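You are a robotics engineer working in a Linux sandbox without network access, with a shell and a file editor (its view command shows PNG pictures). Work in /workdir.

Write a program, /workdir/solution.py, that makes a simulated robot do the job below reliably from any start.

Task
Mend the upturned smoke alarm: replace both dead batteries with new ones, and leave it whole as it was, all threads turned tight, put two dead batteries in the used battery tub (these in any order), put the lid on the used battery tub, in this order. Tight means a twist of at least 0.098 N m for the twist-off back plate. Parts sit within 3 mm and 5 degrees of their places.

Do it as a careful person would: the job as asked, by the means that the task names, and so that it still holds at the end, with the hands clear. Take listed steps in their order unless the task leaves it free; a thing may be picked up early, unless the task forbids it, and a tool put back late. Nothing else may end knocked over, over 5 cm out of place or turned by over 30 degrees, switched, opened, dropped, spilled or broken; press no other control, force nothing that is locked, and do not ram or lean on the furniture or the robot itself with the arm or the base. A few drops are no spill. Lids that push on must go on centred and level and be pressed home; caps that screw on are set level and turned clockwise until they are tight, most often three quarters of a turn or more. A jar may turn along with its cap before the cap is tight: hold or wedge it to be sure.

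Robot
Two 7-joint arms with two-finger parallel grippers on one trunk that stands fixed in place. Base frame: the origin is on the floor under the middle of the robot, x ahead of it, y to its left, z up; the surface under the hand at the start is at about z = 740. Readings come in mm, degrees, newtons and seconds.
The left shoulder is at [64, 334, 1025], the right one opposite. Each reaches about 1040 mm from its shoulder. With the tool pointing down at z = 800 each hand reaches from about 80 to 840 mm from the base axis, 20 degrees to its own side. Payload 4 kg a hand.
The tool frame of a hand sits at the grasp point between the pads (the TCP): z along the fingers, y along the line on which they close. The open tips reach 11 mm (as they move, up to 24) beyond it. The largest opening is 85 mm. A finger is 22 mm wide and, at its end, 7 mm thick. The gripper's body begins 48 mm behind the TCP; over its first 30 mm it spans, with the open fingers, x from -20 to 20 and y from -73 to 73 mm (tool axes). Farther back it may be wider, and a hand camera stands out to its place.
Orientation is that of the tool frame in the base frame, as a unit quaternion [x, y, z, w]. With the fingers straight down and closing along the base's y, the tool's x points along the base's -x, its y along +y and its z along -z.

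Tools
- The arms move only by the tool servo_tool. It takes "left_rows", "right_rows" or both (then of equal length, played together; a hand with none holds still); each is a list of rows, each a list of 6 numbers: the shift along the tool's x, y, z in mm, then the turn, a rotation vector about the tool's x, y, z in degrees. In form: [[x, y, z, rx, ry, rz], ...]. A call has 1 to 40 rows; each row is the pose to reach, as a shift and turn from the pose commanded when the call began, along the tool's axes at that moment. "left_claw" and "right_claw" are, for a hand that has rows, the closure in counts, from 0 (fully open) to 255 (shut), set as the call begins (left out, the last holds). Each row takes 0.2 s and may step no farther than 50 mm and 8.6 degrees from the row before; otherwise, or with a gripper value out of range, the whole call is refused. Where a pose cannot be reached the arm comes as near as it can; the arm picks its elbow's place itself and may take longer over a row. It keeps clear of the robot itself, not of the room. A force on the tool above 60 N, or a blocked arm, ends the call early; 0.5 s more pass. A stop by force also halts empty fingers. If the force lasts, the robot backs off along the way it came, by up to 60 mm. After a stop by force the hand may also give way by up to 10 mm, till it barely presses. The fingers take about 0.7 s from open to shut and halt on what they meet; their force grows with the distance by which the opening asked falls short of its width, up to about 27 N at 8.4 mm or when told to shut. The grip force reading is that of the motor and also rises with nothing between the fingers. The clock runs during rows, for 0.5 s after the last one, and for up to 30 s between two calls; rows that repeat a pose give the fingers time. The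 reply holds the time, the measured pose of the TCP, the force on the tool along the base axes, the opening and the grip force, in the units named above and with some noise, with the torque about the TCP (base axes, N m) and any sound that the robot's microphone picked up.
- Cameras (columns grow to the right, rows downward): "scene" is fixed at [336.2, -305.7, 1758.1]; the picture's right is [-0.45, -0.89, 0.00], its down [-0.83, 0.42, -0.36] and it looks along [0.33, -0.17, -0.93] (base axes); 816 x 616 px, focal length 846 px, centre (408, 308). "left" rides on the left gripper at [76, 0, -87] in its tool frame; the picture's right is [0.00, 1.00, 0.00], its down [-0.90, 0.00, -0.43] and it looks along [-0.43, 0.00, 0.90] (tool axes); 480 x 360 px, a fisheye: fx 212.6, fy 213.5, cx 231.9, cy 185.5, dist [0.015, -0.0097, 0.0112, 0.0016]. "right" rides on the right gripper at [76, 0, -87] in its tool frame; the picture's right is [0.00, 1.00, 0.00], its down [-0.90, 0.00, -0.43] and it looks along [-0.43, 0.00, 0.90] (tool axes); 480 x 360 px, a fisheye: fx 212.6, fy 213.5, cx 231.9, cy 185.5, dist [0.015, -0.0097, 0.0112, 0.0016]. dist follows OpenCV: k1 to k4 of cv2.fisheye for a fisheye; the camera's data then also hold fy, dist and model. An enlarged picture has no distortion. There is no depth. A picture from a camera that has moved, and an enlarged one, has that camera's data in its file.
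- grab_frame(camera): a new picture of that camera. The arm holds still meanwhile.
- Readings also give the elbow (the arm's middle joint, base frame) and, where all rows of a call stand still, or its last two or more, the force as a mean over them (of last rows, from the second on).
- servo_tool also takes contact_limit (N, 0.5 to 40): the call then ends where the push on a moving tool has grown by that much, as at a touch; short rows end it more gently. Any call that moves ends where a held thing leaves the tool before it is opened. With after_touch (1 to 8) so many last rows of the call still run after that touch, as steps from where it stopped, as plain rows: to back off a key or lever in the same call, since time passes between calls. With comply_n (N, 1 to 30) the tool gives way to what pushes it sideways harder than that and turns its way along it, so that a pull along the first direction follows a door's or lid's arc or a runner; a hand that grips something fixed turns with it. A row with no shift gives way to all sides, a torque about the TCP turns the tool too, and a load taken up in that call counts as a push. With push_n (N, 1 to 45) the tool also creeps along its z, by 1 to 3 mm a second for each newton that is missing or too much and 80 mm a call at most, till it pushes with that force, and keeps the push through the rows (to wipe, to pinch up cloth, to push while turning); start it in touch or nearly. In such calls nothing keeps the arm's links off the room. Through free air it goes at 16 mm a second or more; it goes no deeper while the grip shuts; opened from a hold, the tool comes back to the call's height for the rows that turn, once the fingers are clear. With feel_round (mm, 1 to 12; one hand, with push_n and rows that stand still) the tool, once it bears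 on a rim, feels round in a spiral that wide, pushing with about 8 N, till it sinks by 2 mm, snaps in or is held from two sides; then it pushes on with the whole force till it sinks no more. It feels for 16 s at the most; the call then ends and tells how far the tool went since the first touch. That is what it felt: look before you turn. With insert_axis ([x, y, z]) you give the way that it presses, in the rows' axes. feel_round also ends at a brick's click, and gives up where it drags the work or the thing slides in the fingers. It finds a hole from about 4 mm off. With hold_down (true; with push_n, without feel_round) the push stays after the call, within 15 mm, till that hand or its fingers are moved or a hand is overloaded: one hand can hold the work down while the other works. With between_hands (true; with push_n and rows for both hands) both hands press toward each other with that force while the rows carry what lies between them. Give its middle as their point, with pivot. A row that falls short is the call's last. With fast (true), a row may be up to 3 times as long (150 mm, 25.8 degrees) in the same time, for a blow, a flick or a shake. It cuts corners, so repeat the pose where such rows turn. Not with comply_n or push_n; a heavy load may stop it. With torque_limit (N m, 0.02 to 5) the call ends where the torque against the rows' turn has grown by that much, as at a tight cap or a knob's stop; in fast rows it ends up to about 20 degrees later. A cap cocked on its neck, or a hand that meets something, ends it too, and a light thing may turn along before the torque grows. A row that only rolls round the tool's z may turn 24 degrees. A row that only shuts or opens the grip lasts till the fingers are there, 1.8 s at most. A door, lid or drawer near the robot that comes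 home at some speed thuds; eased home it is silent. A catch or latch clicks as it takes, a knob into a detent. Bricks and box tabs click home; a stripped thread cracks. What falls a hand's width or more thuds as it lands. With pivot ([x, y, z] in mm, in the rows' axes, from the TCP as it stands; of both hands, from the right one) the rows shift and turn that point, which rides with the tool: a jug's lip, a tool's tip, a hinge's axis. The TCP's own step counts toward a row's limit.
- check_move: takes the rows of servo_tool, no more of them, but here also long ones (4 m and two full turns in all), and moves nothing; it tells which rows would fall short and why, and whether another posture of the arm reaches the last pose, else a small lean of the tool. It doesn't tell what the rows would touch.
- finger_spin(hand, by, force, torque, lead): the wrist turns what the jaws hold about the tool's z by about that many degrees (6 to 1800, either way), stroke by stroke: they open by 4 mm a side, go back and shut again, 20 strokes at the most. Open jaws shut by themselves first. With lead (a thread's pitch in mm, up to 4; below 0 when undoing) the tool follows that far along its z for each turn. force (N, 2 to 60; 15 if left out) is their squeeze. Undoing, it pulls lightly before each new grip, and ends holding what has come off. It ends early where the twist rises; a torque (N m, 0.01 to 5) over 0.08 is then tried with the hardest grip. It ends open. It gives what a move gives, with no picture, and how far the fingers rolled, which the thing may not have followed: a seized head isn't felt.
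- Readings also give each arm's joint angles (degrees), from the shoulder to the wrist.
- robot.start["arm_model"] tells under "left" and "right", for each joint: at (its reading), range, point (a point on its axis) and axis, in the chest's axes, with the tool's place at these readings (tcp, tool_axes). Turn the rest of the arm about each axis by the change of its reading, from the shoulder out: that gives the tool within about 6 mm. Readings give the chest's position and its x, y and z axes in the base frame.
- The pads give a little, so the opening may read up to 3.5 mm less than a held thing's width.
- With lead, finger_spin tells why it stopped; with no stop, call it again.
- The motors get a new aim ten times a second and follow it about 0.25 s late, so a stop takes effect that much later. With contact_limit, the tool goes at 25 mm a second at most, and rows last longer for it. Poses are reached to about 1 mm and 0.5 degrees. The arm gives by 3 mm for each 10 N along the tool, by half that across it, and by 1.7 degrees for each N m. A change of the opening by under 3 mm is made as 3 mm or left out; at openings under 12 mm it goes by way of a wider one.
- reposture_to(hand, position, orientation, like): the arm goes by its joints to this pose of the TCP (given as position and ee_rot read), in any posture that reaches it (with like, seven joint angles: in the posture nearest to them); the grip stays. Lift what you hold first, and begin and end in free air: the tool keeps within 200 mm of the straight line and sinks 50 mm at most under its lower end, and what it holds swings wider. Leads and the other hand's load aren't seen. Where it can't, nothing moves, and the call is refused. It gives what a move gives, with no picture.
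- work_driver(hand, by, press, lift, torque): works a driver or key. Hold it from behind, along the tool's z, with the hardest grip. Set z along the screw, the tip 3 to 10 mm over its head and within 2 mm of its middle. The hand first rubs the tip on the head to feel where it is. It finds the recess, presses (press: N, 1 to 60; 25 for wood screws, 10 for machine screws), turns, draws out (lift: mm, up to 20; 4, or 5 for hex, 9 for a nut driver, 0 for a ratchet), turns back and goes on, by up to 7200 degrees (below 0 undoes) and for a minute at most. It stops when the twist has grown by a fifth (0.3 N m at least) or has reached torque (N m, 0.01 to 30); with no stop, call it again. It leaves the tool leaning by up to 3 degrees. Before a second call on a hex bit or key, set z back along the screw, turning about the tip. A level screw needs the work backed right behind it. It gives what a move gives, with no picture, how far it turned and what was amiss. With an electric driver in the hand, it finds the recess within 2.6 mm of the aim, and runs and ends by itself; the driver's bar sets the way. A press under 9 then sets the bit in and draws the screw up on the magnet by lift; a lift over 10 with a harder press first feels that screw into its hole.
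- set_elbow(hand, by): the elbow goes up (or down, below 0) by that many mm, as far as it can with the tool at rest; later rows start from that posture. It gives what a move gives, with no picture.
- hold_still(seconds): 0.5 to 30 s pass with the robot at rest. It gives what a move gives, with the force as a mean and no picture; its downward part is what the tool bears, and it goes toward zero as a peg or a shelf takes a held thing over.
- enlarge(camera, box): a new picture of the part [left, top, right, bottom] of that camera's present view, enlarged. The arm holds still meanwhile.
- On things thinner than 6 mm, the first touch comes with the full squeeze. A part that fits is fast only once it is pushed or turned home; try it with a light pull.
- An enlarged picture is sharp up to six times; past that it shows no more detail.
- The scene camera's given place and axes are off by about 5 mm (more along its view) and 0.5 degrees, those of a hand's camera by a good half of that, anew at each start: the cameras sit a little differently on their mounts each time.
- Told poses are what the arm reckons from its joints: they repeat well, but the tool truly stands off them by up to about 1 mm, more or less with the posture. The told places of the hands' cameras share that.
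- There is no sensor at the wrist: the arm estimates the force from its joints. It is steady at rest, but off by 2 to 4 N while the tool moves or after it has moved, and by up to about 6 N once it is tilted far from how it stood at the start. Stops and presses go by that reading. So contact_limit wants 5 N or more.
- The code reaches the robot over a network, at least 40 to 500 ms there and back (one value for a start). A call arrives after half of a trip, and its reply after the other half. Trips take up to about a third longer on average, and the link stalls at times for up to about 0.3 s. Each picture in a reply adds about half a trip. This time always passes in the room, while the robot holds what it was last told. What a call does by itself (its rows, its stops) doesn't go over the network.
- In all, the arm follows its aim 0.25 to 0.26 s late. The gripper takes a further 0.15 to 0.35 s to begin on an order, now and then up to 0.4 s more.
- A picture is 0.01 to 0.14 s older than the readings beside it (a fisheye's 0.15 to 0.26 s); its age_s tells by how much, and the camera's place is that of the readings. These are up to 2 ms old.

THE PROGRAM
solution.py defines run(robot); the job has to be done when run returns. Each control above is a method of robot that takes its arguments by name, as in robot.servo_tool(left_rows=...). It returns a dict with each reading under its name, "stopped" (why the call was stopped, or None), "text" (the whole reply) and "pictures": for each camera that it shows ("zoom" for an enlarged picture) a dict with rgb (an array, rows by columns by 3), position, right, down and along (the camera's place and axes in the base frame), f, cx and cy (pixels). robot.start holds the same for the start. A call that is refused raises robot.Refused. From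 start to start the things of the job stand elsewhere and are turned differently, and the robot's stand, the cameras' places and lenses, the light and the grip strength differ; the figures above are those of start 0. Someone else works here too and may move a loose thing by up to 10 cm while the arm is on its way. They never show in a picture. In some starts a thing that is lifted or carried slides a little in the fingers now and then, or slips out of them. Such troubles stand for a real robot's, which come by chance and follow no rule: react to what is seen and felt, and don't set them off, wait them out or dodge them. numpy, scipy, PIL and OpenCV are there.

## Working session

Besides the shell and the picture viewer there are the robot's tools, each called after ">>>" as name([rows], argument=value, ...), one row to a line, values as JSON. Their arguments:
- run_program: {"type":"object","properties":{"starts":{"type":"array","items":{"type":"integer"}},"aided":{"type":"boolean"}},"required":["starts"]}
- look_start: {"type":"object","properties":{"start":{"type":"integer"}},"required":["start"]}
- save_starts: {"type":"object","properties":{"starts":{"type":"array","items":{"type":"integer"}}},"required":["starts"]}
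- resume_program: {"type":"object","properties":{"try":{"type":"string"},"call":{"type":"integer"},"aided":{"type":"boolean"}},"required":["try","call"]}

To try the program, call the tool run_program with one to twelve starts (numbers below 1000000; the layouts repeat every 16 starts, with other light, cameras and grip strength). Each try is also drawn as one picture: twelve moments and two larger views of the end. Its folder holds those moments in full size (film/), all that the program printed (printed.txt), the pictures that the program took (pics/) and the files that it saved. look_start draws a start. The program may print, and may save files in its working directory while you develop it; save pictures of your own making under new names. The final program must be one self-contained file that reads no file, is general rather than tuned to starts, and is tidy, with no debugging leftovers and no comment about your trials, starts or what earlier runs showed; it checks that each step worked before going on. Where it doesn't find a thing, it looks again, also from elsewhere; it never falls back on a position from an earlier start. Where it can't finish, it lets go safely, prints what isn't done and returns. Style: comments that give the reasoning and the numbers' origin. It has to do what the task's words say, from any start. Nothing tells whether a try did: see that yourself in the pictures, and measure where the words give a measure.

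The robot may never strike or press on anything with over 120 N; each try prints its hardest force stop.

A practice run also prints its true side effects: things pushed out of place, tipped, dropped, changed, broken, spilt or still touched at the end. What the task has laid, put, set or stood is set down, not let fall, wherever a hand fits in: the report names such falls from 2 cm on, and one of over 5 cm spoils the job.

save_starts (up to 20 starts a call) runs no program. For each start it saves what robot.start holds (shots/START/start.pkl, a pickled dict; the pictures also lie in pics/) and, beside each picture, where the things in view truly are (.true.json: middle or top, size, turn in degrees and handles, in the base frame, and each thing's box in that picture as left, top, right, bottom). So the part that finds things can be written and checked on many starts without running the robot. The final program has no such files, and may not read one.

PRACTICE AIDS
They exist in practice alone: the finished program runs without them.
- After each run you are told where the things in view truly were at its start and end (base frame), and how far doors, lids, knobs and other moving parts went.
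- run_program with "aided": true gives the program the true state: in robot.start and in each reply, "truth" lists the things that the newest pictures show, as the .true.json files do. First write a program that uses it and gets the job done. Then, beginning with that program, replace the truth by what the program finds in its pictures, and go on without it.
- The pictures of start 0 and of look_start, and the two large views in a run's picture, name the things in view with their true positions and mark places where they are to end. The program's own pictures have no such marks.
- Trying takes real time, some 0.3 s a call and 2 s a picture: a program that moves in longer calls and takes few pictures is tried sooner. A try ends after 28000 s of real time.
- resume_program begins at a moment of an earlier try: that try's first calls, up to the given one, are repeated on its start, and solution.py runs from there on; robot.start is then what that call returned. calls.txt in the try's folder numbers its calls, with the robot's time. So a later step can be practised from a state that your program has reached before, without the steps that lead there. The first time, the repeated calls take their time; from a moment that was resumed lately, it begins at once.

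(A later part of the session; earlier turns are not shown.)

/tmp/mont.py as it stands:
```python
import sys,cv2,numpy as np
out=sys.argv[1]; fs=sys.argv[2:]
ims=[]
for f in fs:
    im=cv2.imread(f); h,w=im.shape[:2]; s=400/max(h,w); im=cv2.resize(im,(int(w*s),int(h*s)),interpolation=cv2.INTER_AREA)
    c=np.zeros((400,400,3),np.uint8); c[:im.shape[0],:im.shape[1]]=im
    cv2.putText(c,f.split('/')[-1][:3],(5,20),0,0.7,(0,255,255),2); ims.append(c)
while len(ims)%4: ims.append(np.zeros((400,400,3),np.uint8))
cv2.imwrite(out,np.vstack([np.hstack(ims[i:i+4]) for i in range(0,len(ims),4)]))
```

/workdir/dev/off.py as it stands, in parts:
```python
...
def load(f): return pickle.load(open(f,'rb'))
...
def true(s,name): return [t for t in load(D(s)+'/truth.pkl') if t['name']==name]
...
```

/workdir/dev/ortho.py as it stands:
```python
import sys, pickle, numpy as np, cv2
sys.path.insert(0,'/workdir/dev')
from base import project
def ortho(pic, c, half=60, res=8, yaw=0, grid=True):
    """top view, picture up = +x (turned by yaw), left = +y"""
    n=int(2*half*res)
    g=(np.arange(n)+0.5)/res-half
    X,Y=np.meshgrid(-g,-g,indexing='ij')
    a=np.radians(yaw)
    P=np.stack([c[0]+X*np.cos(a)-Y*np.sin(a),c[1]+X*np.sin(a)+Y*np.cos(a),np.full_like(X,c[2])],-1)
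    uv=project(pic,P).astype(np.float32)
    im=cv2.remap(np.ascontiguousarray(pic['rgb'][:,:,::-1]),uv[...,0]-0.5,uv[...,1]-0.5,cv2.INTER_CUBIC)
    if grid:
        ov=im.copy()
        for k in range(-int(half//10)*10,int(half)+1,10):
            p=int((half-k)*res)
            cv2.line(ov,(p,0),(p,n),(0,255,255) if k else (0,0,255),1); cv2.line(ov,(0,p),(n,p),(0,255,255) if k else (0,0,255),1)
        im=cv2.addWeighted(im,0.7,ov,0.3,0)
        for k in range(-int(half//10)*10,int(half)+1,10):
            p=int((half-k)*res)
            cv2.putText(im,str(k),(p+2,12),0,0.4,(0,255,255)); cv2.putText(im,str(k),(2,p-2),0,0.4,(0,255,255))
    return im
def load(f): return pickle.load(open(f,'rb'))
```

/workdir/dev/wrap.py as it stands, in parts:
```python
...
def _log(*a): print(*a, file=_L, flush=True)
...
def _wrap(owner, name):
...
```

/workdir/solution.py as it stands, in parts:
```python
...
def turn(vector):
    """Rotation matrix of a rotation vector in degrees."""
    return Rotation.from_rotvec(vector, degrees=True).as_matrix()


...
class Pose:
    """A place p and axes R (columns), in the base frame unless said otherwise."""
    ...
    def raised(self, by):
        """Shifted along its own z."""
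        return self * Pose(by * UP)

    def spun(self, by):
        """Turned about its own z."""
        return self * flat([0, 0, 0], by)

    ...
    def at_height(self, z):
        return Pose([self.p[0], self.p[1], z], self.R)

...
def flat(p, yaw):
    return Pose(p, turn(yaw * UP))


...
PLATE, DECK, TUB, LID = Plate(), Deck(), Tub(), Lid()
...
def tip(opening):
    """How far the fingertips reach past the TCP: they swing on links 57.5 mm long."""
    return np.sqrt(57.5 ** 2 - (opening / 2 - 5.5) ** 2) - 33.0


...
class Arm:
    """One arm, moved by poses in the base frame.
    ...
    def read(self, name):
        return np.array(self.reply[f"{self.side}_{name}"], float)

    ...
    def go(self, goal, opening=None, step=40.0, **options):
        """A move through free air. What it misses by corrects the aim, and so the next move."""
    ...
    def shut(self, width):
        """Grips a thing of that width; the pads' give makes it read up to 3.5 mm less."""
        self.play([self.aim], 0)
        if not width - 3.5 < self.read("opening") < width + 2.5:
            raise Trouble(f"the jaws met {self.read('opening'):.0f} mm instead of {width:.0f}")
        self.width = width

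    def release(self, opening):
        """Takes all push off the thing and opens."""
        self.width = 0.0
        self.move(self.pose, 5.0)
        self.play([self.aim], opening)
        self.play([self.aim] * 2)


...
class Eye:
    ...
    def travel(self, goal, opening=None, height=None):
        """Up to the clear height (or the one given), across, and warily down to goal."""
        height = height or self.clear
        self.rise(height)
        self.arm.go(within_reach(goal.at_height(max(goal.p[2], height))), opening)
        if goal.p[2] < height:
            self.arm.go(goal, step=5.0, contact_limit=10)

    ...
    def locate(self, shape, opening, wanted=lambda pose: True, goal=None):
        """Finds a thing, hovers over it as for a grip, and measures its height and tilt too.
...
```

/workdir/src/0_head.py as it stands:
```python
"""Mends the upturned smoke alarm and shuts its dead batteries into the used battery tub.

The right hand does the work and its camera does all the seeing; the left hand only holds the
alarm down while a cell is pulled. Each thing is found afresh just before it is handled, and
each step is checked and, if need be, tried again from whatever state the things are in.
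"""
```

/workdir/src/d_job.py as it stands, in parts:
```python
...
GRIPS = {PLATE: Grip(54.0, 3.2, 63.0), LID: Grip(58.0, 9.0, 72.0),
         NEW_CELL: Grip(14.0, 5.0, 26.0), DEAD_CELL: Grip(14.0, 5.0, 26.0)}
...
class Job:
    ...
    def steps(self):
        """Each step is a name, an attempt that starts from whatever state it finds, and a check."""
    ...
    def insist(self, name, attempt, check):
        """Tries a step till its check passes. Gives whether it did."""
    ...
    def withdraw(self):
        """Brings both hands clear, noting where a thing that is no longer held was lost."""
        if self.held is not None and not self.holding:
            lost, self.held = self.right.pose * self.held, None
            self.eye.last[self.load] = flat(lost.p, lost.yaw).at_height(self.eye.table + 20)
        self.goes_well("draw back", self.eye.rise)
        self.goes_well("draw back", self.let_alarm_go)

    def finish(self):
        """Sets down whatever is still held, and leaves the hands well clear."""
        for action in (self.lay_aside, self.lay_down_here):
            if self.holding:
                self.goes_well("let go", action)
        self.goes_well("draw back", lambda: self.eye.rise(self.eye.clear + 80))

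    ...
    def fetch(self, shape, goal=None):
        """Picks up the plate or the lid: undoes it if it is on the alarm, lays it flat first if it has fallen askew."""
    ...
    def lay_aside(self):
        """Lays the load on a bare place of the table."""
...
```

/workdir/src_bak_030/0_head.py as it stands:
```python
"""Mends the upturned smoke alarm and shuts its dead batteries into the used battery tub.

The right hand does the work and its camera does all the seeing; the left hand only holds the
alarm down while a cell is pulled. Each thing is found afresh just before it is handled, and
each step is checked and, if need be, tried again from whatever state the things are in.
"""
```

```bash
cd /workdir; cat src/c_arm.py; sed -n 55,200p src/a_geometry.py; cat build.sh; ls src; ls
```

```text
# ---------------------------------------------------------------------------- the arms
# Hands are planned in an upright frame: the tool's frame turned half round its y, so that z runs
# from the fingers to the wrist. The camera then sits 76 mm out on the hand's -x side.

FLIP = np.diag([-1.0, 1.0, -1.0])
LEFT_SHOULDER = np.array([64.0, 334.0, 1025.0])
RIGHT_SHOULDER = LEFT_SHOULDER * [1, -1, 1]
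MID_YAW = 152.0  # the middle of the yaws that the wrist can take over the table


def tip(opening):
    """How far the fingertips reach past the TCP: they swing on links 57.5 mm long."""
    return np.sqrt(57.5 ** 2 - (opening / 2 - 5.5) ** 2) - 33.0


def handy_turn(*poses):
    """0 or 180: the turn of the hand against a thing that suits the wrist best at all its poses."""
    return min((0, 180), key=lambda spin: max(abs(wrap(pose.yaw + spin - MID_YAW)) for pose in poses))


def within_reach(hand, below=0.0):
    """Leans the right hand toward its shoulder, about a point below the TCP, as far as needed.

    By the arm model the wrist's centre lies 310 mm behind the TCP and reaches about 725 mm.
    """
    pivot = hand.raised(-below).p
    step = Pose(pivot, turn(0.5 * unit(np.cross(UP, RIGHT_SHOULDER - pivot)))) * Pose(-pivot)
    for _ in range(50):
        if np.linalg.norm(hand.raised(310).p - RIGHT_SHOULDER) > 720:
            hand = step * hand
    return hand


class Arm:
    """One arm, moved by poses in the base frame.

    Rows count from the pose last commanded, which is never told: aim is the estimate of it.
    """

    def __init__(self, robot, side):
        self.robot, self.side, self.reply = robot, side, robot.start
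        self.aim = self.pose
        self.width = 0.0  # of what the jaws hold
        self.heard = ""

    def read(self, name):
        return np.array(self.reply[f"{self.side}_{name}"], float)

    @property
    def pose(self):
        return Pose(self.read("position"), Rotation.from_quat(self.read("ee_rot")).as_matrix() @ FLIP)

    def play(self, poses, opening=None, **options):
        """One call of servo_tool. Gives whether it ran to its end."""
        steps = [self.aim.inverse() * pose for pose in poses]
        options[f"{self.side}_rows"] = [np.r_[FLIP @ s.p, FLIP @ turn_vector(s.R)].tolist() for s in steps]
        if opening is not None:  # 0 counts are 85.4 mm, and each count shuts by 0.337 mm
            options[f"{self.side}_claw"] = int(np.clip(round((85.4 - opening) / 0.337), 0, 255)) if opening else 255
        self.reply = self.robot.servo_tool(**options)
        self.heard += " ".join(line for line in self.reply["text"].splitlines() if "heard" in line)
        stopped = self.reply["stopped"] or ""
        self.aim = self.pose if stopped or "push_n" in options else poses[-1]
        if self.width and ("left the tool" in stopped or self.read("opening") < self.width - 4):
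            self.width = 0.0
            raise Trouble("it slipped out of the fingers")
        if stopped and not options.keys() & {"contact_limit", "push_n"}:
            raise Trouble(stopped)
        return not stopped

    def move(self, goal, step, opening=None, **options):
        """A straight move in rows of step mm and 8 degrees, then two rows of rest.

        The yaw changes on the side that the wrist can go. Gives whether it got there.
        """
        start = self.aim
        shift, lean = goal.p - start.p, goal.lean - start.lean
        swing = wrap(goal.yaw - MID_YAW) - wrap(start.yaw - MID_YAW)
        count = int(max(np.linalg.norm(shift) / step, (abs(swing) + np.linalg.norm(lean)) / 8)) + 1
        poses = [flat(start.p + t * shift, start.yaw + t * swing).moved(twist=start.lean + t * lean)
                 for t in np.minimum(np.arange(1, count + 3) / count, 1)]
        # 20 rows keep each call's turn under 180 degrees
        return all(self.play(poses[i:i + 20], opening, **options) for i in range(0, len(poses), 20))

    def go(self, goal, opening=None, step=40.0, **options):
        """A move through free air. What it misses by corrects the aim, and so the next move."""
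        for _ in range(3):
            self.move(goal, min(step, 30.0) if self.width else step, opening, **options)
            miss, twist = self.pose.p - goal.p, turn_vector(self.pose.R @ goal.R.T)
            if np.linalg.norm(miss) < 2 and np.linalg.norm(twist) < 1.5:
                self.aim = goal.moved(miss / 2, twist / 2)  # half of a small miss is friction's chance
                return
            self.aim = self.pose
            if np.linalg.norm(self.read("ft_force")) > 12:  # twice what the estimate may be off
                break
        raise Trouble(f"the {self.side} hand doesn't get to {np.round(goal.p)}")

    def feel(self, goal, enough):
        """Goes slowly toward goal till it touches; gives how far short it stands, along its z.

        The force estimate can fake a touch, so one that is more than enough short is tried again.
        """
        for again in (False, True):
            if again:
                self.move(self.aim.raised(3), 3.0)
            self.move(goal, 3.0, contact_limit=6)
            short = (goal.inverse() * self.pose).p[2]
            if short <= enough:
                break
        return short

    def shut(self, width):
        """Grips a thing of that width; the pads' give makes it read up to 3.5 mm less."""
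        self.play([self.aim], 0)
        if not width - 3.5 < self.read("opening") < width + 2.5:
            raise Trouble(f"the jaws met {self.read('opening'):.0f} mm instead of {width:.0f}")
        self.width = width

    def release(self, opening):
        """Takes all push off the thing and opens."""
        self.width = 0.0
        self.move(self.pose, 5.0)
        self.play([self.aim], opening)
        self.play([self.aim] * 2)


# ---------------------------------------------------------------------------- finding things

class Eye:
    """The right hand's camera, and the ways of finding things with it."""

    AREA = np.array([[330.0, -720.0], [790.0, -150.0]])  # where the right hand can work on the table

    def __init__(self, robot, arm):
        self.robot, self.arm = robot, arm
        self.lens = robot.start["pictures"]["right"]
        self.on_hand = arm.pose.inverse() * camera_pose(self.lens)
        self.mount, self.cast = np.zeros(6), np.zeros(3)
        self.table = 740.0  # as the task tells it, till it has been felt
        self.overview = []
        self.last = {}  # where each shape was last known to be

    @property
    def clear(self):
        """The TCP's height for travel: fingers and load pass 25 mm over the closed alarm."""
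        return self.table + 110

    def rise(self, height=None):
        height = height or self.clear
        if self.arm.aim.p[2] < height - 5:
            self.arm.go(within_reach(self.arm.aim.at_height(height)), step=20.0)

    def travel(self, goal, opening=None, height=None):
        """Up to the clear height (or the one given), across, and warily down to goal."""
        height = height or self.clear
        self.rise(height)
        self.arm.go(within_reach(goal.at_height(max(goal.p[2], height))), opening)
        if goal.p[2] < height:
            self.arm.go(goal, step=5.0, contact_limit=10)

    def look(self, centre, half):
        """An enlarged picture that reaches half mm to each side of centre."""
        q = (self.arm.pose * self.on_hand).inverse().at(centre)
        f, off_axis = self.lens["f"], np.hypot(q[0], q[1]) + 1e-6
        middle = [self.lens["cx"], self.lens["cy"]] + f * np.arctan2(off_axis, q[2]) * q[:2] / off_axis
        size, frame = f * np.arctan(half / np.linalg.norm(q)), np.array(self.lens["rgb"].shape[1::-1])
        box = np.r_[np.clip(middle - size, 0, frame - 60), np.clip(middle + size, 60, frame)]
        reply = self.robot.enlarge(camera="right", box=[int(side) for side in box])
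        return View(reply["pictures"]["zoom"], self.arm.pose, self.mount, self.cast)

    def look_down(self, pose, half):
        """A picture from over pose, the hand so far aside that neither fingers nor load hide it."""
        place = np.r_[np.clip(pose.p[:2], *self.AREA), self.clear]
        # Small changes of the opening are dropped, so empty jaws wait at 45 mm, far from any grip's.
        self.travel(flat(place, pose.yaw + handy_turn(pose)) * Pose([90, 0, 0]), None if self.arm.width else 45)
        return self.look(pose.p, half)

    def survey(self, shift):
        """Six pictures from 350 mm up that cover the area; shift varies where they are taken."""
        self.overview = []
        for y in (-620 + shift, -450 + shift, -280 + shift):
            self.travel(flat([600 - shift / 2, y + 76, self.table + 260], 90))
            for x in (470, 730):
                centre = np.array([x, y + 30, self.table])
                self.overview.append((self.look(centre, 200), centre))
        colours = np.concatenate([view.log[::8, ::8].reshape(-1, 3) for view, _ in self.overview])
        self.cast[:] = np.median(colours - colours[:, 1:2], axis=0)  # most of it all is table

    def leads(self, shape, wanted):
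        """The three likeliest places of shape in the survey's pictures."""
        hits = [(score, pose) for view, centre in self.overview for floor in shape.floors[::2]
                for score, pose in search(view, shape, Pose(centre).raised(floor + shape.rest), 135, 1.5, 3)
                if score > shape.sure - 0.15 and wanted(pose) and view.shows(shape, pose)]
        leads = []
        for _, pose in sorted(hits, key=lambda hit: -hit[0]):
            if all(apart(pose, lead) > 40 for lead in leads):
                leads.append(pose)
        return leads[:3]

    def guesses(self, shape, wanted):
        """Where to look: where it was, round about there, then wherever new surveys suggest."""
        first = [self.last[shape]] if shape in self.last else self.leads(shape, wanted)
        yield from first
        for near in first[:1]:
            yield from (near.moved(turn(angle * UP) @ [85, 0, 0]) for angle in range(0, 360, 60))
        for shift in (0, 85):
            self.survey(shift)
            yield from self.leads(shape, wanted)

    def pick_out(self, view, shape, guess, wanted):
        """The best hit round guess: level on one of the floors or else, after a fall, leaning on something."""
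        def best_in(planes):
            hits = [hit for plane in planes for hit in search(view, shape, plane, 65, 1.3, 4)
                    if wanted(hit.pose) and view.shows(shape, hit.pose)]
            # Of two twins, such as the cells, the one at the guess is meant.
            return max(hits, key=lambda hit: hit.score + 0.15 * (apart(hit.pose, guess) < 12), default=Hit(0.0, guess))

        ground = Pose(guess.p).at_height(self.table + shape.rest)
        level = best_in(ground.raised(floor) for floor in shape.floors)
        if level.score > shape.sure + 0.15 or not all(shape.tilt):
            return level
        leaning = best_in(ground.raised(22).moved(twist=turn(angle * UP) @ [30, 0, 0]) for angle in range(0, 360, 45))
        climbed = [climb(view, shape, hit) for hit in (level, leaning) if hit.score > shape.sure - 0.2]
        return max([level] + [hit for hit in climbed if hit.score > level.score + 0.05], key=lambda hit: hit.score)

    def inspect(self, shape, guess, wanted):
        """Searches round guess, moving over a likely hit for a square look. Gives view and pose."""
        for _ in range(3):
            view = self.look_down(guess, shape.radius + 60)
            score, pose = self.pick_out(view, shape, guess, wanted)
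            if score < shape.sure - 0.2:
                return None
            if apart(pose, guess) < 12 and abs(wrap(pose.yaw - guess.yaw, 180)) < 20:
                return (view, pose) if score > shape.sure else None
            guess = pose
        return None

    def sight(self, shape, wanted=lambda pose: True):
        """Finds a thing and measures it in one picture from above. Gives view and pose."""
        for guess in self.guesses(shape, wanted):
            found = self.inspect(shape, guess, wanted)
            if found:
                view, pose = found
                return view, self.note(shape, fit([view], shape, pose, [3, 3, 0, 0, 0, 3])[0], view)
        raise Trouble(f"the {shape.name} is nowhere to be seen")

    def note(self, shape, pose, view):
        """Keeps a thing's pose, the right way round by its marks in view, and gives it."""
        self.last[shape] = max(pose, pose.spun(180), key=lambda pose: shape.front(view, pose))
        return self.last[shape]

    def locate(self, shape, opening, wanted=lambda pose: True, goal=None):
        """Finds a thing, hovers over it as for a grip, and measures its height and tilt too.

        The picture from above gives the line of sight, the one from the hover how far along it
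        the thing lies. goal is where it is to go, which bears on the turn of the hand.
        """
        above, pose = self.sight(shape, wanted)
        views = []
        if isinstance(shape, Cell):  # its flanks tell its height only when seen from the side too
            across = self.arm.aim.R[:, 1]
            self.travel(self.arm.aim.moved(-np.copysign(70, across[0]) * across))
            views.append(self.look(pose.p, shape.radius + 25))
        self.travel(flat(pose.p, pose.yaw + handy_turn(pose, goal or pose)).at_height(self.clear), opening)
        views.append(self.look(pose.p, shape.radius + 25))
        starts = [pose]
        if pose.tilt > 5:  # one picture tells a tilt only to about 10 degrees
            starts += [pose.moved(twist=more * unit(pose.lean)) for more in (-10, -5, 5, 10)]
        heights = self.table + shape.rest + np.arange(0, 60, 2.5)
        pose, agreement = max((triangulate(above, views, shape, start, heights) for start in starts),
                              key=lambda result: result[1])
        if agreement < 0.5:
            raise Trouble(f"the pictures of the {shape.name} don't agree")
        return self.note(shape, pose, above)

    def calibrate(self, plate):
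        """Finds the camera's error on its mount, from pictures of the plate all round and from above.

        Turning the hand swings the error round the true place; so it gives that place too.
        """
        views = []
        for yaw, height in ((15, 0), (105, 0), (195, 0), (285, 0), (150, 75)):
            self.travel(flat(plate.p, yaw).at_height(self.clear + height), 85)
            views.append(self.look(plate.p, 65))
        views.append(self.look_down(plate, 65))
        # The task puts a hand camera's error at about 3 mm and 0.3 degrees. The fit reaches only
        # 3 mm, so a search over five times that, in height too, gives it its start.
        hits = max(([search(view, PLATE, plate.raised(z), 25)[0] for view in views[:4]] for z in range(-15, 16, 3)),
                   key=lambda hits: sum(hit.score for hit in hits))
        centre = np.r_[np.mean([hit.pose.p[:2] for hit in hits], axis=0), plate.p[2]]
        self.mount[:3] += np.mean([(centre - hit.pose.p) @ view.hand.R for view, hit in zip(views, hits)], axis=0)
        plate, agreement = fit(views, PLATE, flat(centre, plate.yaw), [3, 3, 0, 0, 0, 3],
                               (3.0, 3.0, 1.5, 0.8), [3, 3, 3, 0.4, 0.4, 0.4])
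        if agreement < 0.7:
            self.mount[:] = 0
            raise Trouble("the pictures of the plate don't agree")
        self.last[PLATE] = plate
        return plate

    def free_spot(self, near, avoid):
        """A bare place on the table for a thing and the fingers, close to near and 60 mm from avoid."""
        spots = [flat(near.p, angle).at_height(self.table) * Pose([radius, 0, 0])
                 for radius in range(140, 340, 25) for angle in sorted(range(0, 360, 15), key=lambda a: abs(a - 180))]
        for spot in spots:
            inside = np.all(spot.p[:2] > self.AREA[0] + 50) and np.all(spot.p[:2] < self.AREA[1] - 50)
            view = min(self.overview, key=lambda station: np.linalg.norm(station[1] - spot.p))[0]
            if inside and all(apart(spot, other) > 60 for other in avoid) and view.plain(spot.p, 72, 0.03):
                if self.look_down(spot, 100).plain(spot.p, 60, 0.07):  # from close by, shadows reach 0.04
                    return spot
                avoid = avoid + [spot]
        raise Trouble("there is no bare place on the table")


    def moved(self, shift=(0, 0, 0), twist=(0, 0, 0)):
        """Shifted along and turned about the base's axes."""
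        return Pose(self.p + shift, turn(twist) @ self.R)

    def raised(self, by):
        """Shifted along its own z."""
        return self * Pose(by * UP)

    def spun(self, by):
        """Turned about its own z."""
        return self * flat([0, 0, 0], by)

    def at_place(self, p):
        return Pose(p, self.R)

    def at_height(self, z):
        return Pose([self.p[0], self.p[1], z], self.R)

    @property
    def yaw(self):
        return float(np.degrees(np.arctan2(self.R[1, 0] - self.R[0, 1], self.R[0, 0] + self.R[1, 1])))

    @property
    def lean(self):
        """The level rotation vector that follows the yaw."""
        return turn_vector(self.R @ turn(-self.yaw * UP))

    @property
    def tilt(self):
        return float(np.linalg.norm(self.lean))


def flat(p, yaw):
    return Pose(p, turn(yaw * UP))


def apart(a, b):
    """Level distance between two poses."""
    return float(np.linalg.norm((a.p - b.p)[:2]))


def patch(pose, xs, ys, z=0.0, grain=0.5):
    """A grid of places over the ranges xs and ys, in the plane at z of pose's frame."""
    x, y = (np.arange(low, high + grain / 2, grain) for low, high in (xs, ys))
    return pose.at(np.stack(np.broadcast_arrays(x[:, None], y[None, :], float(z)), axis=-1))


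#!/bin/bash
cd /workdir; cat src/0_head.py src/a_geometry.py src/b_vision.py src/c_arm.py src/d_job.py > solution.py
[ "$1" = dev ] && cat dev/wrap.py >> solution.py
python3 -m py_compile solution.py && (python3 -m pyflakes solution.py 2>/dev/null; wc -l solution.py)
0_head.py
a_geometry.py
b_vision.py
c_arm.py
d_job.py
__pycache__
build.sh
dev
drops.sh
exp.sh
fault.sh
final_candidate_1.py
m0.png
m1.png
m2.png
m3.png
pics
runs
shots
solution.py
src
src_bak_030
start0
v.png
v1.png
```

```bash
cd /workdir; cp -r src src_bak_044; ls dev; cat dev/wrap.py; echo ----; cat drops.sh; echo ----; cat fault.sh; echo ----; cat exp.sh; python3 - <<'E'
import pickle,glob
s=pickle.load(open(sorted(glob.glob('shots/*/start.pkl'))[0],'rb'))
m=s['arm_model']['left']
print(m if not isinstance(m,dict) else {k:v for k,v in m.items()})
E
```

```text
agree.py
all.py
b_vision_old.py
base.py
cal.py
cal2.py
cal3.py
cal4.py
drops.py
eA.py
eB.py
eC.py
eD.py
eE.py
exp_base.py
f.py
fault.py
lid.py
lid2.py
loc.py
margins.py
off.py
ortho.py
pitch.py
pre.py
probe1.py
show.py
sub.py
sum.sh
t1.py
t2.py
t3.py
undo.py
undo2.py
v.py
window.py
wrap.py


# ======================================================================== DEV ONLY
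import pickle as _pk, time as _tm, traceback as _tb
np.set_printoptions(suppress=True, precision=1, linewidth=220)
_L = open('log.txt', 'w'); _S = dict(truth=[], n=0, views=[], t0=_tm.time())
def _log(*a): print(*a, file=_L, flush=True)
def _P(p): return '%s y%.1f l%s' % (p.p, p.yaw, p.lean[:2]) if isinstance(p, Pose) else ('%.2f' % p if isinstance(p, float) else ('' if isinstance(p, View) else (p.name if isinstance(p, Shape) else ('(' + ' '.join(_P(x) for x in p) + ')' if isinstance(p, tuple) else ('' if callable(p) else str(p))))))
_N = {'back plate': 'twist-off', 'open alarm': 'upturned', 'rim': 'upturned', 'tub': 'used battery tub', 'lid': 'green tub lid', 'new battery': 'fresh', 'dead battery': 'dead batt'}
def _T(shape, pose):
    c = [t for t in _S['truth'] or [] if _N[shape.name] in t['name'] and 'centre' in t]
    if not c: return ''
    t = min(c, key=lambda t: np.linalg.norm(pose.p - t['centre']))
    return ' TRUE d=%s dy=%.1f tilt %s' % (pose.p - t['centre'], wrap(pose.yaw - t['yaw']), t['tilt'])
class _R:
    def __init__(s, r): s.r = r; s.start = r.start; s.Refused = r.Refused
    def __getattr__(s, n):
        def f(**k):
            r = getattr(s.r, n)(**k); _S['n'] += 1
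            if n == "grab_frame": pass
            elif n == "enlarge": _S['truth'] = r.get('truth'); _S['pic'] = r['pictures']['zoom']
            else:
                h = 'left' if 'left_rows' in k else 'right'
                o = {a: b for a, b in k.items() if 'rows' not in a}
                _log('      #%d t%.0f %s' % (_S['n'], r['clock'], h[0]), np.array(r[h + '_position']), 'y%.1f' % Pose([0, 0, 0], Rotation.from_quat(r[h + '_ee_rot']).as_matrix() @ FLIP).yaw, 'F', np.array(r[h + '_ft_force']), 'Tz', r[h + '_ft_torque'][2], 'op', r[h + '_opening'], o or '', (r['stopped'] or '')[17:70], ' '.join(l for l in r['text'].splitlines() if 'heard' in l))
            return r
        return f
def _wrap(owner, name):
    g = getattr(owner, name)
    def f(self, *a, **k):
        _log('>', name, *[_P(x) for x in a])
        try: r = g(self, *a, **k)
        except Trouble as e: _log('< ', name, 'TROUBLE', e); raise
        if r is not None: _log('< ', name, _P(r))
        if name in ('see_load', 'grip'): _log('   held', _P(self.held), _T(self.load, self.right.pose * self.held))
        if name == 'measure_up': _log('   table', round(self.eye.table, 2), 'mount', np.round(self.eye.mount, 2).tolist())
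        return r
    setattr(owner, name, f)
for _n in 'measure_up take_plate_off undo_plate plate_is_off bin_dead_cell count_binned fill_bay bay_is_filled close_alarm press_cells seat_plate lock_plate alarm_is_closed lay_down_here close_tub tub_is_closed grip see_load lower press put_down lay_aside hold_alarm take_cell withdraw fetch nudge carry'.split(): _wrap(Job, _n)
for _n in 'survey inspect locate free_spot'.split(): _wrap(Eye, _n)
_wrap(Arm, 'feel')
_fit = fit
def fit(views, shape, pose, *a, **k):
    r = _fit(views, shape, pose, *a, **k); _log('    fit', shape.name, len(views), _P(r[0]), 'q%.2f' % r[1], _T(shape, r[0])); return r
_po = Eye.pick_out
def _pk_out(self, view, shape, *a):
    r = _po(self, view, shape, *a); _log('    pick', shape.name, 'score %.2f' % r.score); return r
Eye.pick_out = _pk_out
_se = search
def search(view, shape, *a):
    r = _se(view, shape, *a)
    if shape.name == 'rim': _log('    rimscore %.2f' % r[0].score)
    return r
_ld = Eye.leads
def _leads(self, shape, wanted):
    r = _ld(self, shape, wanted); _log('    leads', shape.name, *[_P(p) for p in r]); return r
Eye.leads = _leads
_tri = triangulate
def triangulate(above, views, shape, *a):
    r = _tri(above, views, shape, *a); _log('    agree', shape.name, '%.2f' % r[1]); return r
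_look = Eye.look
def _lk(self, *a):
    v = _look(self, *a); p = _S['pic']; i = len(_S['views'])
    _S['views'].append(dict(p, rgb=cv2.imencode('.jpg', np.ascontiguousarray(p['rgb'][:, :, ::-1]), [1, 97, cv2.IMWRITE_JPEG_SAMPLING_FACTOR, cv2.IMWRITE_JPEG_SAMPLING_FACTOR_444])[1], tcp=v.hand.p, R=v.hand.R, mount=v.mount, cast=v.cast, truth=_S['truth']))
    _log('      #%d view %d' % (_S['n'], i)); return v
Eye.look = _lk
_share = View.share
def _sh(self, hues, pose, half):
    r = _share(self, hues, pose, half)
    if half == (42, 11.5): _log('    area', round(r * 84 * 23))
    return r
View.share = _sh
_run = run
def run(robot):
    try: _run(_R(robot))
    except Exception: _log(_tb.format_exc()); print(_tb.format_exc()[-600:])
    finally:
        _pk.dump(_S['views'], open('views.pkl', 'wb')); _log('END calls', _S['n'], 'views', len(_S['views']), 'real', round(_tm.time() - _S['t0']))
----
#!/bin/bash
cd /workdir; ./build.sh dev
echo "SUBJECTS = [('plate', 'twist-off')] * $1 + [('lid', 'green tub lid')] * $2" >> solution.py
cat dev/drops.py >> solution.py; python3 -m py_compile solution.py
----
#!/bin/bash
cd /workdir; ./build.sh dev
echo "FAULT_GRIPS = $1
FAULT_CALLS = dict(plate1=[3,4], dead1=[2,3,4], dead2=[2,3,4], new1=[1,1,2], new2=[1,1,2], plate2=[1,2], lid1=[1,2,3])" >> solution.py
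cat dev/fault.py >> solution.py; python3 -m py_compile solution.py
----
#!/bin/bash
cd /workdir; cat src/0_head.py src/a_geometry.py src/b_vision.py src/c_arm.py > solution.py; cat dev/exp_base.py $1 >> solution.py; python3 -m py_compile solution.py
{'at': [47.96, 20.91, 2.48, 80.29, -0.88, 78.82, 134.5], 'range': [[-175.0, 175.0], [-126.0, 126.0], [-175.0, 175.0], [2.0, 145.0], [-175.0, 175.0], [-117.0, 117.0], [-175.0, 175.0]], 'point': [[60.0, 330.0, -128.4], [64.0, 333.6, 0.0], [119.0, 282.1, 196.5], [164.7, 221.9, 392.9], [303.6, 71.7, 352.4], [376.4, -2.5, 331.9], [376.3, -2.6, 164.4]], 'axis': [[0.0, 0.0, -1.0], [0.7426, 0.6697, 0.0], [0.239, -0.2651, 0.9341], [0.7148, 0.6991, 0.0155], [0.6881, -0.6993, -0.1939], [0.7128, 0.7013, 0.0004], [0.0003, 0.0003, -1.0]], 'slides': [False, False, False, False, False, False, False], 'tcp': [376.3, -2.6, 22.4], 'tool_axes': [[-1.0, -0.0006, -0.0003], [-0.0006, 1.0, 0.0003], [0.0003, 0.0003, -1.0]]}
```

```bash
cd /workdir/runs/044_start2012/pics; python3 /tmp/mont.py /tmp/m1.png 319_zoom.png 322_zoom.png 330_zoom.png 333_zoom.png 357_zoom.png 360_zoom.png 384_zoom.png 388_zoom.png 412_zoom.png 422_zoom.png 424_zoom.png 432_zoom.png
```

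```text
(no output)
```

View /tmp/m1.png

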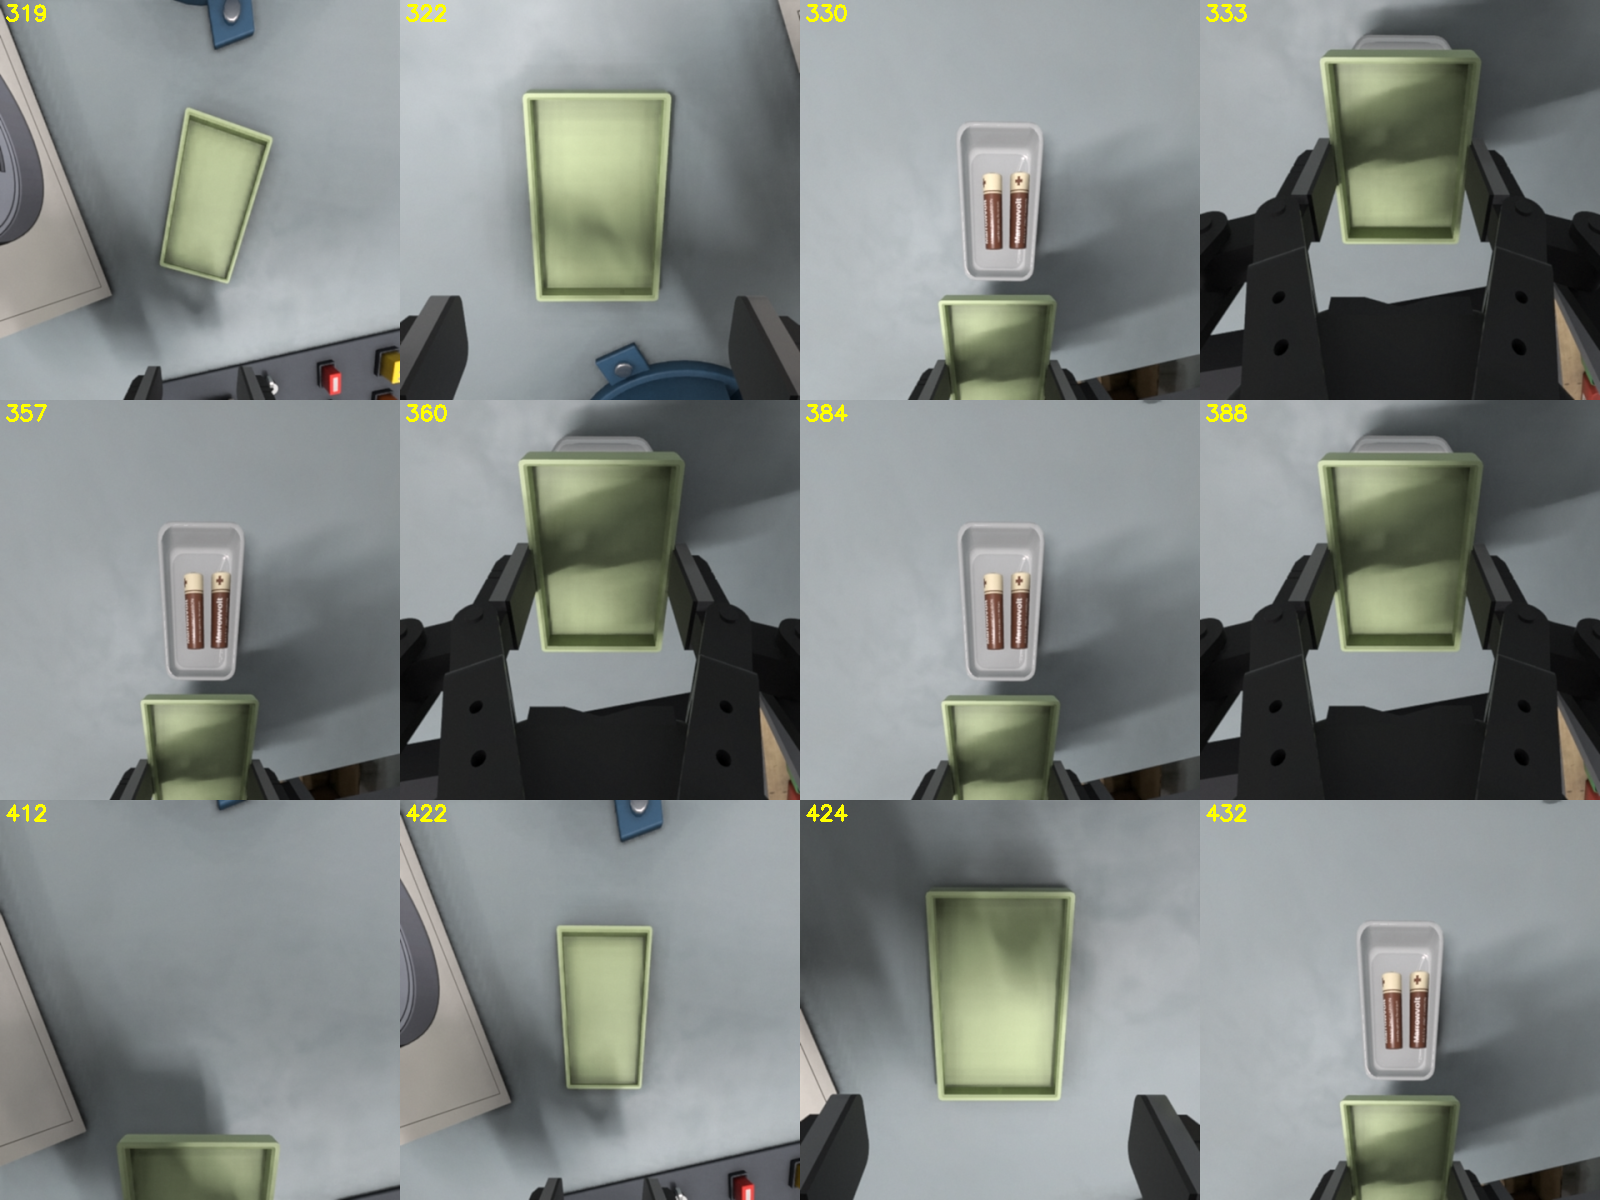

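```bash
cd /workdir; python3 - <<'E'
import json,glob,collections
seen={}
for f in glob.glob('shots/*/pics/*.true.json')+glob.glob('shots/*/*.true.json'):
    d=json.load(open(f)); L=d if isinstance(d,list) else d.get('things',d.get('truth',[]))
    for t in L:
        c=t.get('centre') or t.get('middle')
        if not c or 'size' not in t: continue
        top=c[2]+t['size'][2]/2
        if top>785 and c[0]<900 and -330<c[1]<500: seen.setdefault(t['name'],set()).add((round(c[0],-1),round(c[1],-1),round(top),tuple(round(s) for s in t['size'])))
for k,v in seen.items(): print(k,sorted(v)[:8])
E
ls shots | tr '\n' ' '; cat dev/drops.py; cat dev/fault.py; cat dev/sum.sh; cat dev/all.py | head -30
```

```text
0 1 10 11 12 13 14 15 2 3 4 5 6 7 8 9 
# ======================================================================== DEV ONLY: drop statistics
def _truth(job, name, near):
    job.eye.travel(job.right.aim.at_height(job.eye.clear + 60), 85)
    job.eye.look(near.at_height(750).p, 150)
    t = [t for t in _S['truth'] if name in t['name']]
    return t[0] if t else None
def _run(robot):
    import os
    rng = np.random.default_rng(int.from_bytes(os.urandom(4), 'little'))
    job = Job(robot); steps = job.steps()
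    for s in steps[:2]: job.insist(*s)
    for shape, name in SUBJECTS:
        shape = dict(plate=PLATE, lid=LID)[shape]
        try:
            job.fetch(shape); here = job.right.pose * job.held
            if shape is PLATE:
                other = job.locked; r = rng.uniform(42, 105); yaw = here.yaw; z = job.eye.table + 72.5
            else:
                other = job.eye.sight(TUB)[1]; here = job.right.pose * job.held; r = rng.uniform(25, 80); yaw = here.yaw; z = here.p[2]
            way = unit((here.p - other.p) * [1, 1, 0])
            if shape is LID and rng.random() < 0.4:
                way = turn(rng.uniform(-90, 90) * UP) @ way; print('side', end=' ')
            job.carry(flat(other.p + r * way, yaw).at_height(z))
            job.right.width = 0; job.right.play([job.right.aim], GRIPS[shape].width + 5); job.right.play([job.right.aim] * 3)
            near = job.right.pose * job.held
            job.withdraw()
            t = _truth(job, name, near)
            _log('DROPPED', name, round(r), t and (t['centre'], t['tilt']))
            print('DROPPED', name, round(r), t and (round(t['centre'][2]), t['tilt']), end=' ')
            def again():
                if not job.holding: job.fetch(shape)
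                job.lay_aside()
            job.bad_spots = []
            n = _S['n']; done = []
            ok = job.insist('recover', lambda: (again(), done.append(1)), lambda: bool(done))
            t = _truth(job, name, job.eye.last[shape])
            print('->', ok, _S['n'] - n, t and (round(t['centre'][2]), t['tilt']))
            if not ok: break
        except Trouble as e:
            print('TROUBLE', e); job.withdraw()
    job.finish()

# ======================================================================== DEV ONLY: drops
import os as _os
_rng = np.random.default_rng(int.from_bytes(_os.urandom(4), 'little'))
_F = dict(grips=0, since=0, plan={})
for _g in FAULT_GRIPS:
    _F['plan'][_g] = (int(_rng.choice(FAULT_CALLS[_g])), float(_rng.uniform(0.25, 1.0)))
_log('FAULTS', _F['plan'], _os.getcwd())
_shut = Arm.shut
def _shut2(self, width):
    _shut(self, width); _F['since'] = 0
    key = {54.0: 'plate', 58.0: 'lid'}.get(width) or ('new' if _F.get('new') else 'dead')
    _F['key'] = key + str(_F.get('n' + key, 1))
Arm.shut = _shut2
def _mark(name, key, n):
    g = getattr(Job, name)
    def f(self, *a):
        _F['new'] = key == 'new'; _F['n' + key] = n(self, *a); return g(self, *a)
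    setattr(Job, name, f)
_mark('take_plate_off', 'plate', lambda s: 1); _mark('seat_plate', 'plate', lambda s: 2); _mark('lock_plate', 'plate', lambda s: 3)
_mark('bin_dead_cell', 'dead', lambda s: s.binned + 1); _mark('fill_bay', 'new', lambda s, i: i + 1)
_get = _R.__getattr__
def _get2(s, n):
    f = _get(s, n)
    if n != 'servo_tool': return f
    def h(**k):
        if 'right_rows' in k and _F.get('key') in _F['plan'] and k.get('right_claw') != 255:
            _F['since'] += 1
            call, frac = _F['plan'][_F['key']]
            if _F['since'] == call:
                del _F['plan'][_F['key']]
                rows = k['right_rows']; m = max(1, int(round((len(rows) - 2) * frac)))
                r = f(right_rows=rows[:m])
                _log('DROP', _F['key'], r['right_position'])
                f(right_rows=[[0] * 6], right_claw=int((85.4 - r['right_opening'] - 5) / 0.337))
                f(right_rows=[[0] * 6] * 3)
                r = dict(f(right_rows=[[0] * 6], right_claw=255)); r['stopped'] = 'the held thing left the tool'
                return r
        return f(**k)
    return h
_R.__getattr__ = _get2
#!/bin/bash
for d in /workdir/runs/$1_start*; do echo "== $(basename $d) $(tail -n1 $d/log.txt)"; grep -h "TROUBLE\|Traceback\|Error" $d/log.txt | sort | uniq -c | cut -c1-140; grep -c "> survey" $d/log.txt | tr '\n' ' '; grep -c "> inspect" $d/log.txt | tr '\n' ' '; grep "<  lower" $d/log.txt | awk '{printf "%s ",$3}'; grep "table" $d/log.txt | cut -c1-16; done
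import sys, glob; sys.path.insert(0,'/workdir/dev')
from ortho import *; from show import montage
def D(s): return glob.glob(f'/workdir/runs/01[67]_start{s}')[0]
if __name__=='__main__':
    ims=[]
    for s in range(32,48):
        im=np.ascontiguousarray(load(f'{D(s)}/{sys.argv[1]}.pkl')['rgb'][:,:,::-1]); cv2.putText(im,str(s),(5,25),0,0.8,(0,255,255),2); ims.append(im)
    montage(ims,4,480)
```

```bash
cd /workdir; find shots/0 -type f | head; python3 - <<'E'
import json,glob
fs=glob.glob('shots/**/*.true.json',recursive=True)+glob.glob('pics/**/*.true.json',recursive=True)
print(len(fs)); d=json.load(open(fs[0])); print(str(d)[:700])
E
```

```text
shots/0/start.pkl
shots/0/pics/000_scene.png
shots/0/pics/000_left.json
shots/0/pics/000_left.png
shots/0/pics/000_scene.json
shots/0/pics/000_scene.true.json
shots/0/pics/000_right.true.json
shots/0/pics/000_right.png
shots/0/pics/000_left.true.json
shots/0/pics/000_right.json
48
{'time_s': 0.0, 'things': [{'name': 'fresh battery', 'centre': [628.0, -616.0, 751.0], 'size': [50.0, 14.0, 14.0], 'yaw': -76.0, 'tilt': 0, 'foot_top_z': [744.0, 758.0], 'box': [452, 296, 474, 327]}, {'name': 'fresh battery', 'centre': [674.0, -604.0, 751.0], 'size': [50.0, 14.0, 14.0], 'yaw': 104.0, 'tilt': 0, 'foot_top_z': [744.0, 758.0], 'box': [419, 286, 442, 317]}, {'name': 'twist-off back plate', 'centre': [650.0, -420.0, 795.0], 'size': [91.0, 54.0, 8.0], 'yaw': -90.0, 'tilt': 0, 'foot_top_z': [791.0, 799.0], 'box': [321, 345, 394, 406]}, {'name': 'dead battery', 'centre': [665.0, -421.0, 783.0], 'size': [50.0, 14.0, 14.0], 'yaw': -90.0, 'tilt': 0, 'foot_top_z': [776.0, 790.0], 'box':
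```

```bash
cd /workdir; python3 - <<'E'
import json,glob
seen={}
for f in glob.glob('shots/**/*.true.json',recursive=True):
    for t in json.load(open(f))['things']:
        if 'centre' not in t or 'foot_top_z' not in t: continue
        c=t['centre']; top=t['foot_top_z'][1]
        if top>780 and c[1]>-330: seen.setdefault(t['name'],set()).add((round(c[0],-1),round(c[1],-1),round(top),tuple(round(s) for s in t['size'])))
for k,v in seen.items(): print(k,sorted(v)[:8])
E
python3 - <<'E'
import re
p='/workdir/src/d_job.py'; s=open(p).read()
s=s.replace('let_alarm_go','retire_left')
s=s.replace('''    def retire_left(self):
        if self.left_out:
''','''    def turn_over(self):
        """The left hand takes the load by one end, rolls half round, and hands it back.

        This is done between the arms, so high that the left camera swings 25 mm over the alarm's height.
        """
        grip = GRIPS[self.load]
        hand = flat([520, -280, self.eye.table + 200], 90)
        self.eye.travel(hand)
        middle = (hand * self.held).raised(-self.load.rest / 2)
        # The right fingers cover 11 mm to each side of the hand's axis; the left tips stop 4 mm short of them.
        end = (hand.at_height(middle.p[2]) * Pose([15, 0, 0], turn([0, 90, 0]))).raised(tip(grip.width))
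        self.left_out = True
        self.left.go(end.raised(50), grip.wide + 10)
        self.left.go(end, step=5.0, contact_limit=10)
        self.left.shut(grip.width)
        self.right.release(grip.wide + 10)
        self.right.go(hand.raised(70))
        self.left.go(end.spun(180))
        self.right.go(hand.raised(-4), step=5.0, contact_limit=10)  # a little deeper, as it may have slid
        self.right.shut(grip.width)
        self.left.release(grip.wide + 10)
        self.retire_left()

    def retire_left(self):
        if self.left_out:
''')
open(p,'w').write(s)
E
cat > dev/flip1.py <<'E'

# ======================================================================== DEV ONLY: turning over
def _truth(job, name):
    t = [t for t in _S['truth'] or [] if name in t['name']]
    return t and (t[0]['centre'], t[0]['tilt'])
_wrap(Job, 'turn_over')
_play = Arm.play
def _pl(self, *a, **k):
    try: return _play(self, *a, **k)
    finally:
        if self.side == 'left': _log('        joints', self.read('joint angles'), 'elbow', self.read('elbow'))
Arm.play = _pl
def _run(robot):
    job = Job(robot); steps = job.steps()
    for s in steps[:2]: job.insist(*s)
    for shape, name in SUBJECTS:
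        shape = dict(plate=PLATE, lid=LID)[shape]
        try:
            job.fetch(shape); job.turn_over(); job.lay_aside()
            job.eye.locate(shape, GRIPS[shape].wide)
            print(name, _truth(job, name), len(_S['views']))
        except Trouble as e:
            print('TROUBLE', e); job.withdraw()
    job.finish()
E
cat > flip.sh <<'E'
#!/bin/bash
cd /workdir; ./build.sh dev
echo "SUBJECTS = [('plate', 'twist-off')] * $1 + [('lid', 'green tub lid')] * $2" >> solution.py
cat dev/${3:-flip1}.py >> solution.py; python3 -m py_compile solution.py
E
chmod +x flip.sh; ./flip.sh 2 2
```

```text
1413 solution.py
```

>>> run_program(starts=[140,141], aided=true)

```text
start 140: the program ran to its end; ended at 501 s after 222 calls; force stops 0; side effects: none; picture: runs/045_start140/film.png
truly, at the start (base frame, mm): fresh battery middle [513.0, -544.0, 751.0], turned -95.0 degrees; fresh battery middle [561.0, -548.0, 751.0], turned 85.0 degrees; twist-off back plate middle [650.0, -420.0, 795.0], turned -90.0 degrees; dead battery middle [635.0, -421.0, 783.0], turned -90.0 degrees; dead battery middle [664.0, -421.0, 783.0], turned -90.0 degrees; used battery tub top [407.0, -392.0, 744.0], turned -16.0 degrees; used battery tub middle [407.0, -392.0, 758.0], turned -16.0 degrees; small clear tray middle [537.0, -546.0, 746.0], turned -95.0 degrees; orange terminal plug middle [546.0, -41.0, 756.0], turned -90.0 degrees; white terminal plug middle [546.0, 11.0, 756.0], turned -90.0 degrees; grey relay middle [604.0, 11.0, 758.0], turned -90.0 degrees; red fuse carrier middle [604.0, -41.0, 756.0], turned -90.0 degrees; yellow terminal plug middle [546.0, -93.0, 756.0], turned -90.0 degrees; blue terminal plug middle [546.0, 63.0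, 756.0], turned -90.0 degrees; grey relay middle [604.0, 63.0, 758.0], turned -90.0 degrees; red fuse carrier middle [604.0, -93.0, 756.0], turned -90.0 degrees
truly, at the end (base frame, mm): fresh battery middle [513.0, -544.0, 751.0], turned -95.0 degrees; fresh battery middle [561.0, -548.0, 751.0], turned 85.0 degrees; twist-off back plate middle [693.0, -259.0, 744.0], turned 75.0 degrees; dead battery middle [635.0, -421.0, 783.0], turned -90.0 degrees; dead battery middle [664.0, -421.0, 783.0], turned -90.0 degrees; used battery tub top [407.0, -392.0, 744.0], turned -16.0 degrees; used battery tub middle [407.0, -392.0, 758.0], turned -16.0 degrees; green tub lid middle [694.0, -580.0, 745.0], turned -75.0 degrees; upturned smoke alarm middle [650.0, -420.0, 771.0], turned -90.0 degrees; battery leaflet middle [868.0, -437.0, 873.0], turned -93.0 degrees; small clear tray middle [537.0, -546.0, 746.0], turned -95.0 degrees; blue terminal plug middle [546.0, 63.0, 756.0], turned -90.0 degrees; white terminal plug middle [546.0, 11.0, 756.0], turned -90.0 degrees; orange terminal plug middle [546.0, -41.0, 756.0], turned -90.0 degrees; grey relay middle [604.0, 63.0, 758.0], turned -90.0 degrees; grey relay middle [604.0, 11.0, 758.0], turned -90.0 degrees
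TROUBLE it slipped out of the fingers
twist-off ([693.0, -259.0, 744.0], 0) 28
green tub lid ([694.0, -579.0, 745.0], 180) 34
green tub lid ([694.0, -580.0, 745.0], 0) 40

start 141: the program ran to its end; ended at 395 s after 196 calls; force stops 0; side effects: none; picture: runs/045_start141/film.png
truly, at the start (base frame, mm): fresh battery middle [655.0, -555.0, 751.0], turned -90.0 degrees; fresh battery middle [703.0, -554.0, 751.0], turned 90.0 degrees; twist-off back plate middle [650.0, -420.0, 795.0], turned -90.0 degrees; dead battery middle [665.0, -421.0, 783.0], turned -90.0 degrees; used battery tub top [573.0, -236.0, 744.0], turned 62.0 degrees; used battery tub middle [573.0, -236.0, 758.0], turned 62.0 degrees; orange terminal plug middle [546.0, -41.0, 756.0], turned -90.0 degrees; white terminal plug middle [546.0, 11.0, 756.0], turned -90.0 degrees; yellow terminal plug middle [546.0, -93.0, 756.0], turned -90.0 degrees; blue terminal plug middle [546.0, 63.0, 756.0], turned -90.0 degrees; red fuse carrier middle [604.0, -41.0, 756.0], turned -90.0 degrees; grey relay middle [604.0, 11.0, 758.0], turned -90.0 degrees; red fuse carrier middle [604.0, -93.0, 756.0], turned -90.0 degrees; grey relay middle [604.0, 63.0, 758.0], turned -90.0 degrees; dark parts holder middle [645.0, -15.0, 748.0], turned -90.0 degrees; upturned smoke alarm middle [650.0, -420.0, 771.0], turned -90.0 degrees
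truly, at the end (base frame, mm): fresh battery middle [655.0, -555.0, 751.0], turned -90.0 degrees; fresh battery middle [703.0, -554.0, 751.0], turned 90.0 degrees; twist-off back plate middle [490.0, -453.0, 744.0], turned -26.0 degrees; dead battery middle [636.0, -421.0, 783.0], turned -89.0 degrees; dead battery middle [665.0, -420.0, 783.0], turned -89.0 degrees; used battery tub top [573.0, -236.0, 744.0], turned 62.0 degrees; used battery tub middle [573.0, -236.0, 758.0], turned 62.0 degrees; green tub lid middle [531.0, -351.0, 745.0], turned -30.0 degrees; upturned smoke alarm middle [650.0, -420.0, 771.0], turned -89.0 degrees; yellow terminal plug middle [546.0, -93.0, 756.0], turned -90.0 degrees; small clear tray middle [679.0, -554.0, 746.0], turned -90.0 degrees; red fuse carrier middle [604.0, -93.0, 756.0], turned -90.0 degrees; blue terminal plug middle [546.0, 63.0, 756.0], turned -90.0 degrees; wing nut middle [662.0, -93.0, 755.0], turned -90.0 degrees; white terminal plug middle [546.0, 11.0, 756.0], turned -90.0 degrees; orange terminal plug middle [546.0, -41.0, 756.0], turned -90.0 degrees
twist-off [] 24
TROUBLE it slipped out of the fingers
green tub lid [] 32
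green tub lid ([531.0, -351.0, 745.0], 0) 38
```

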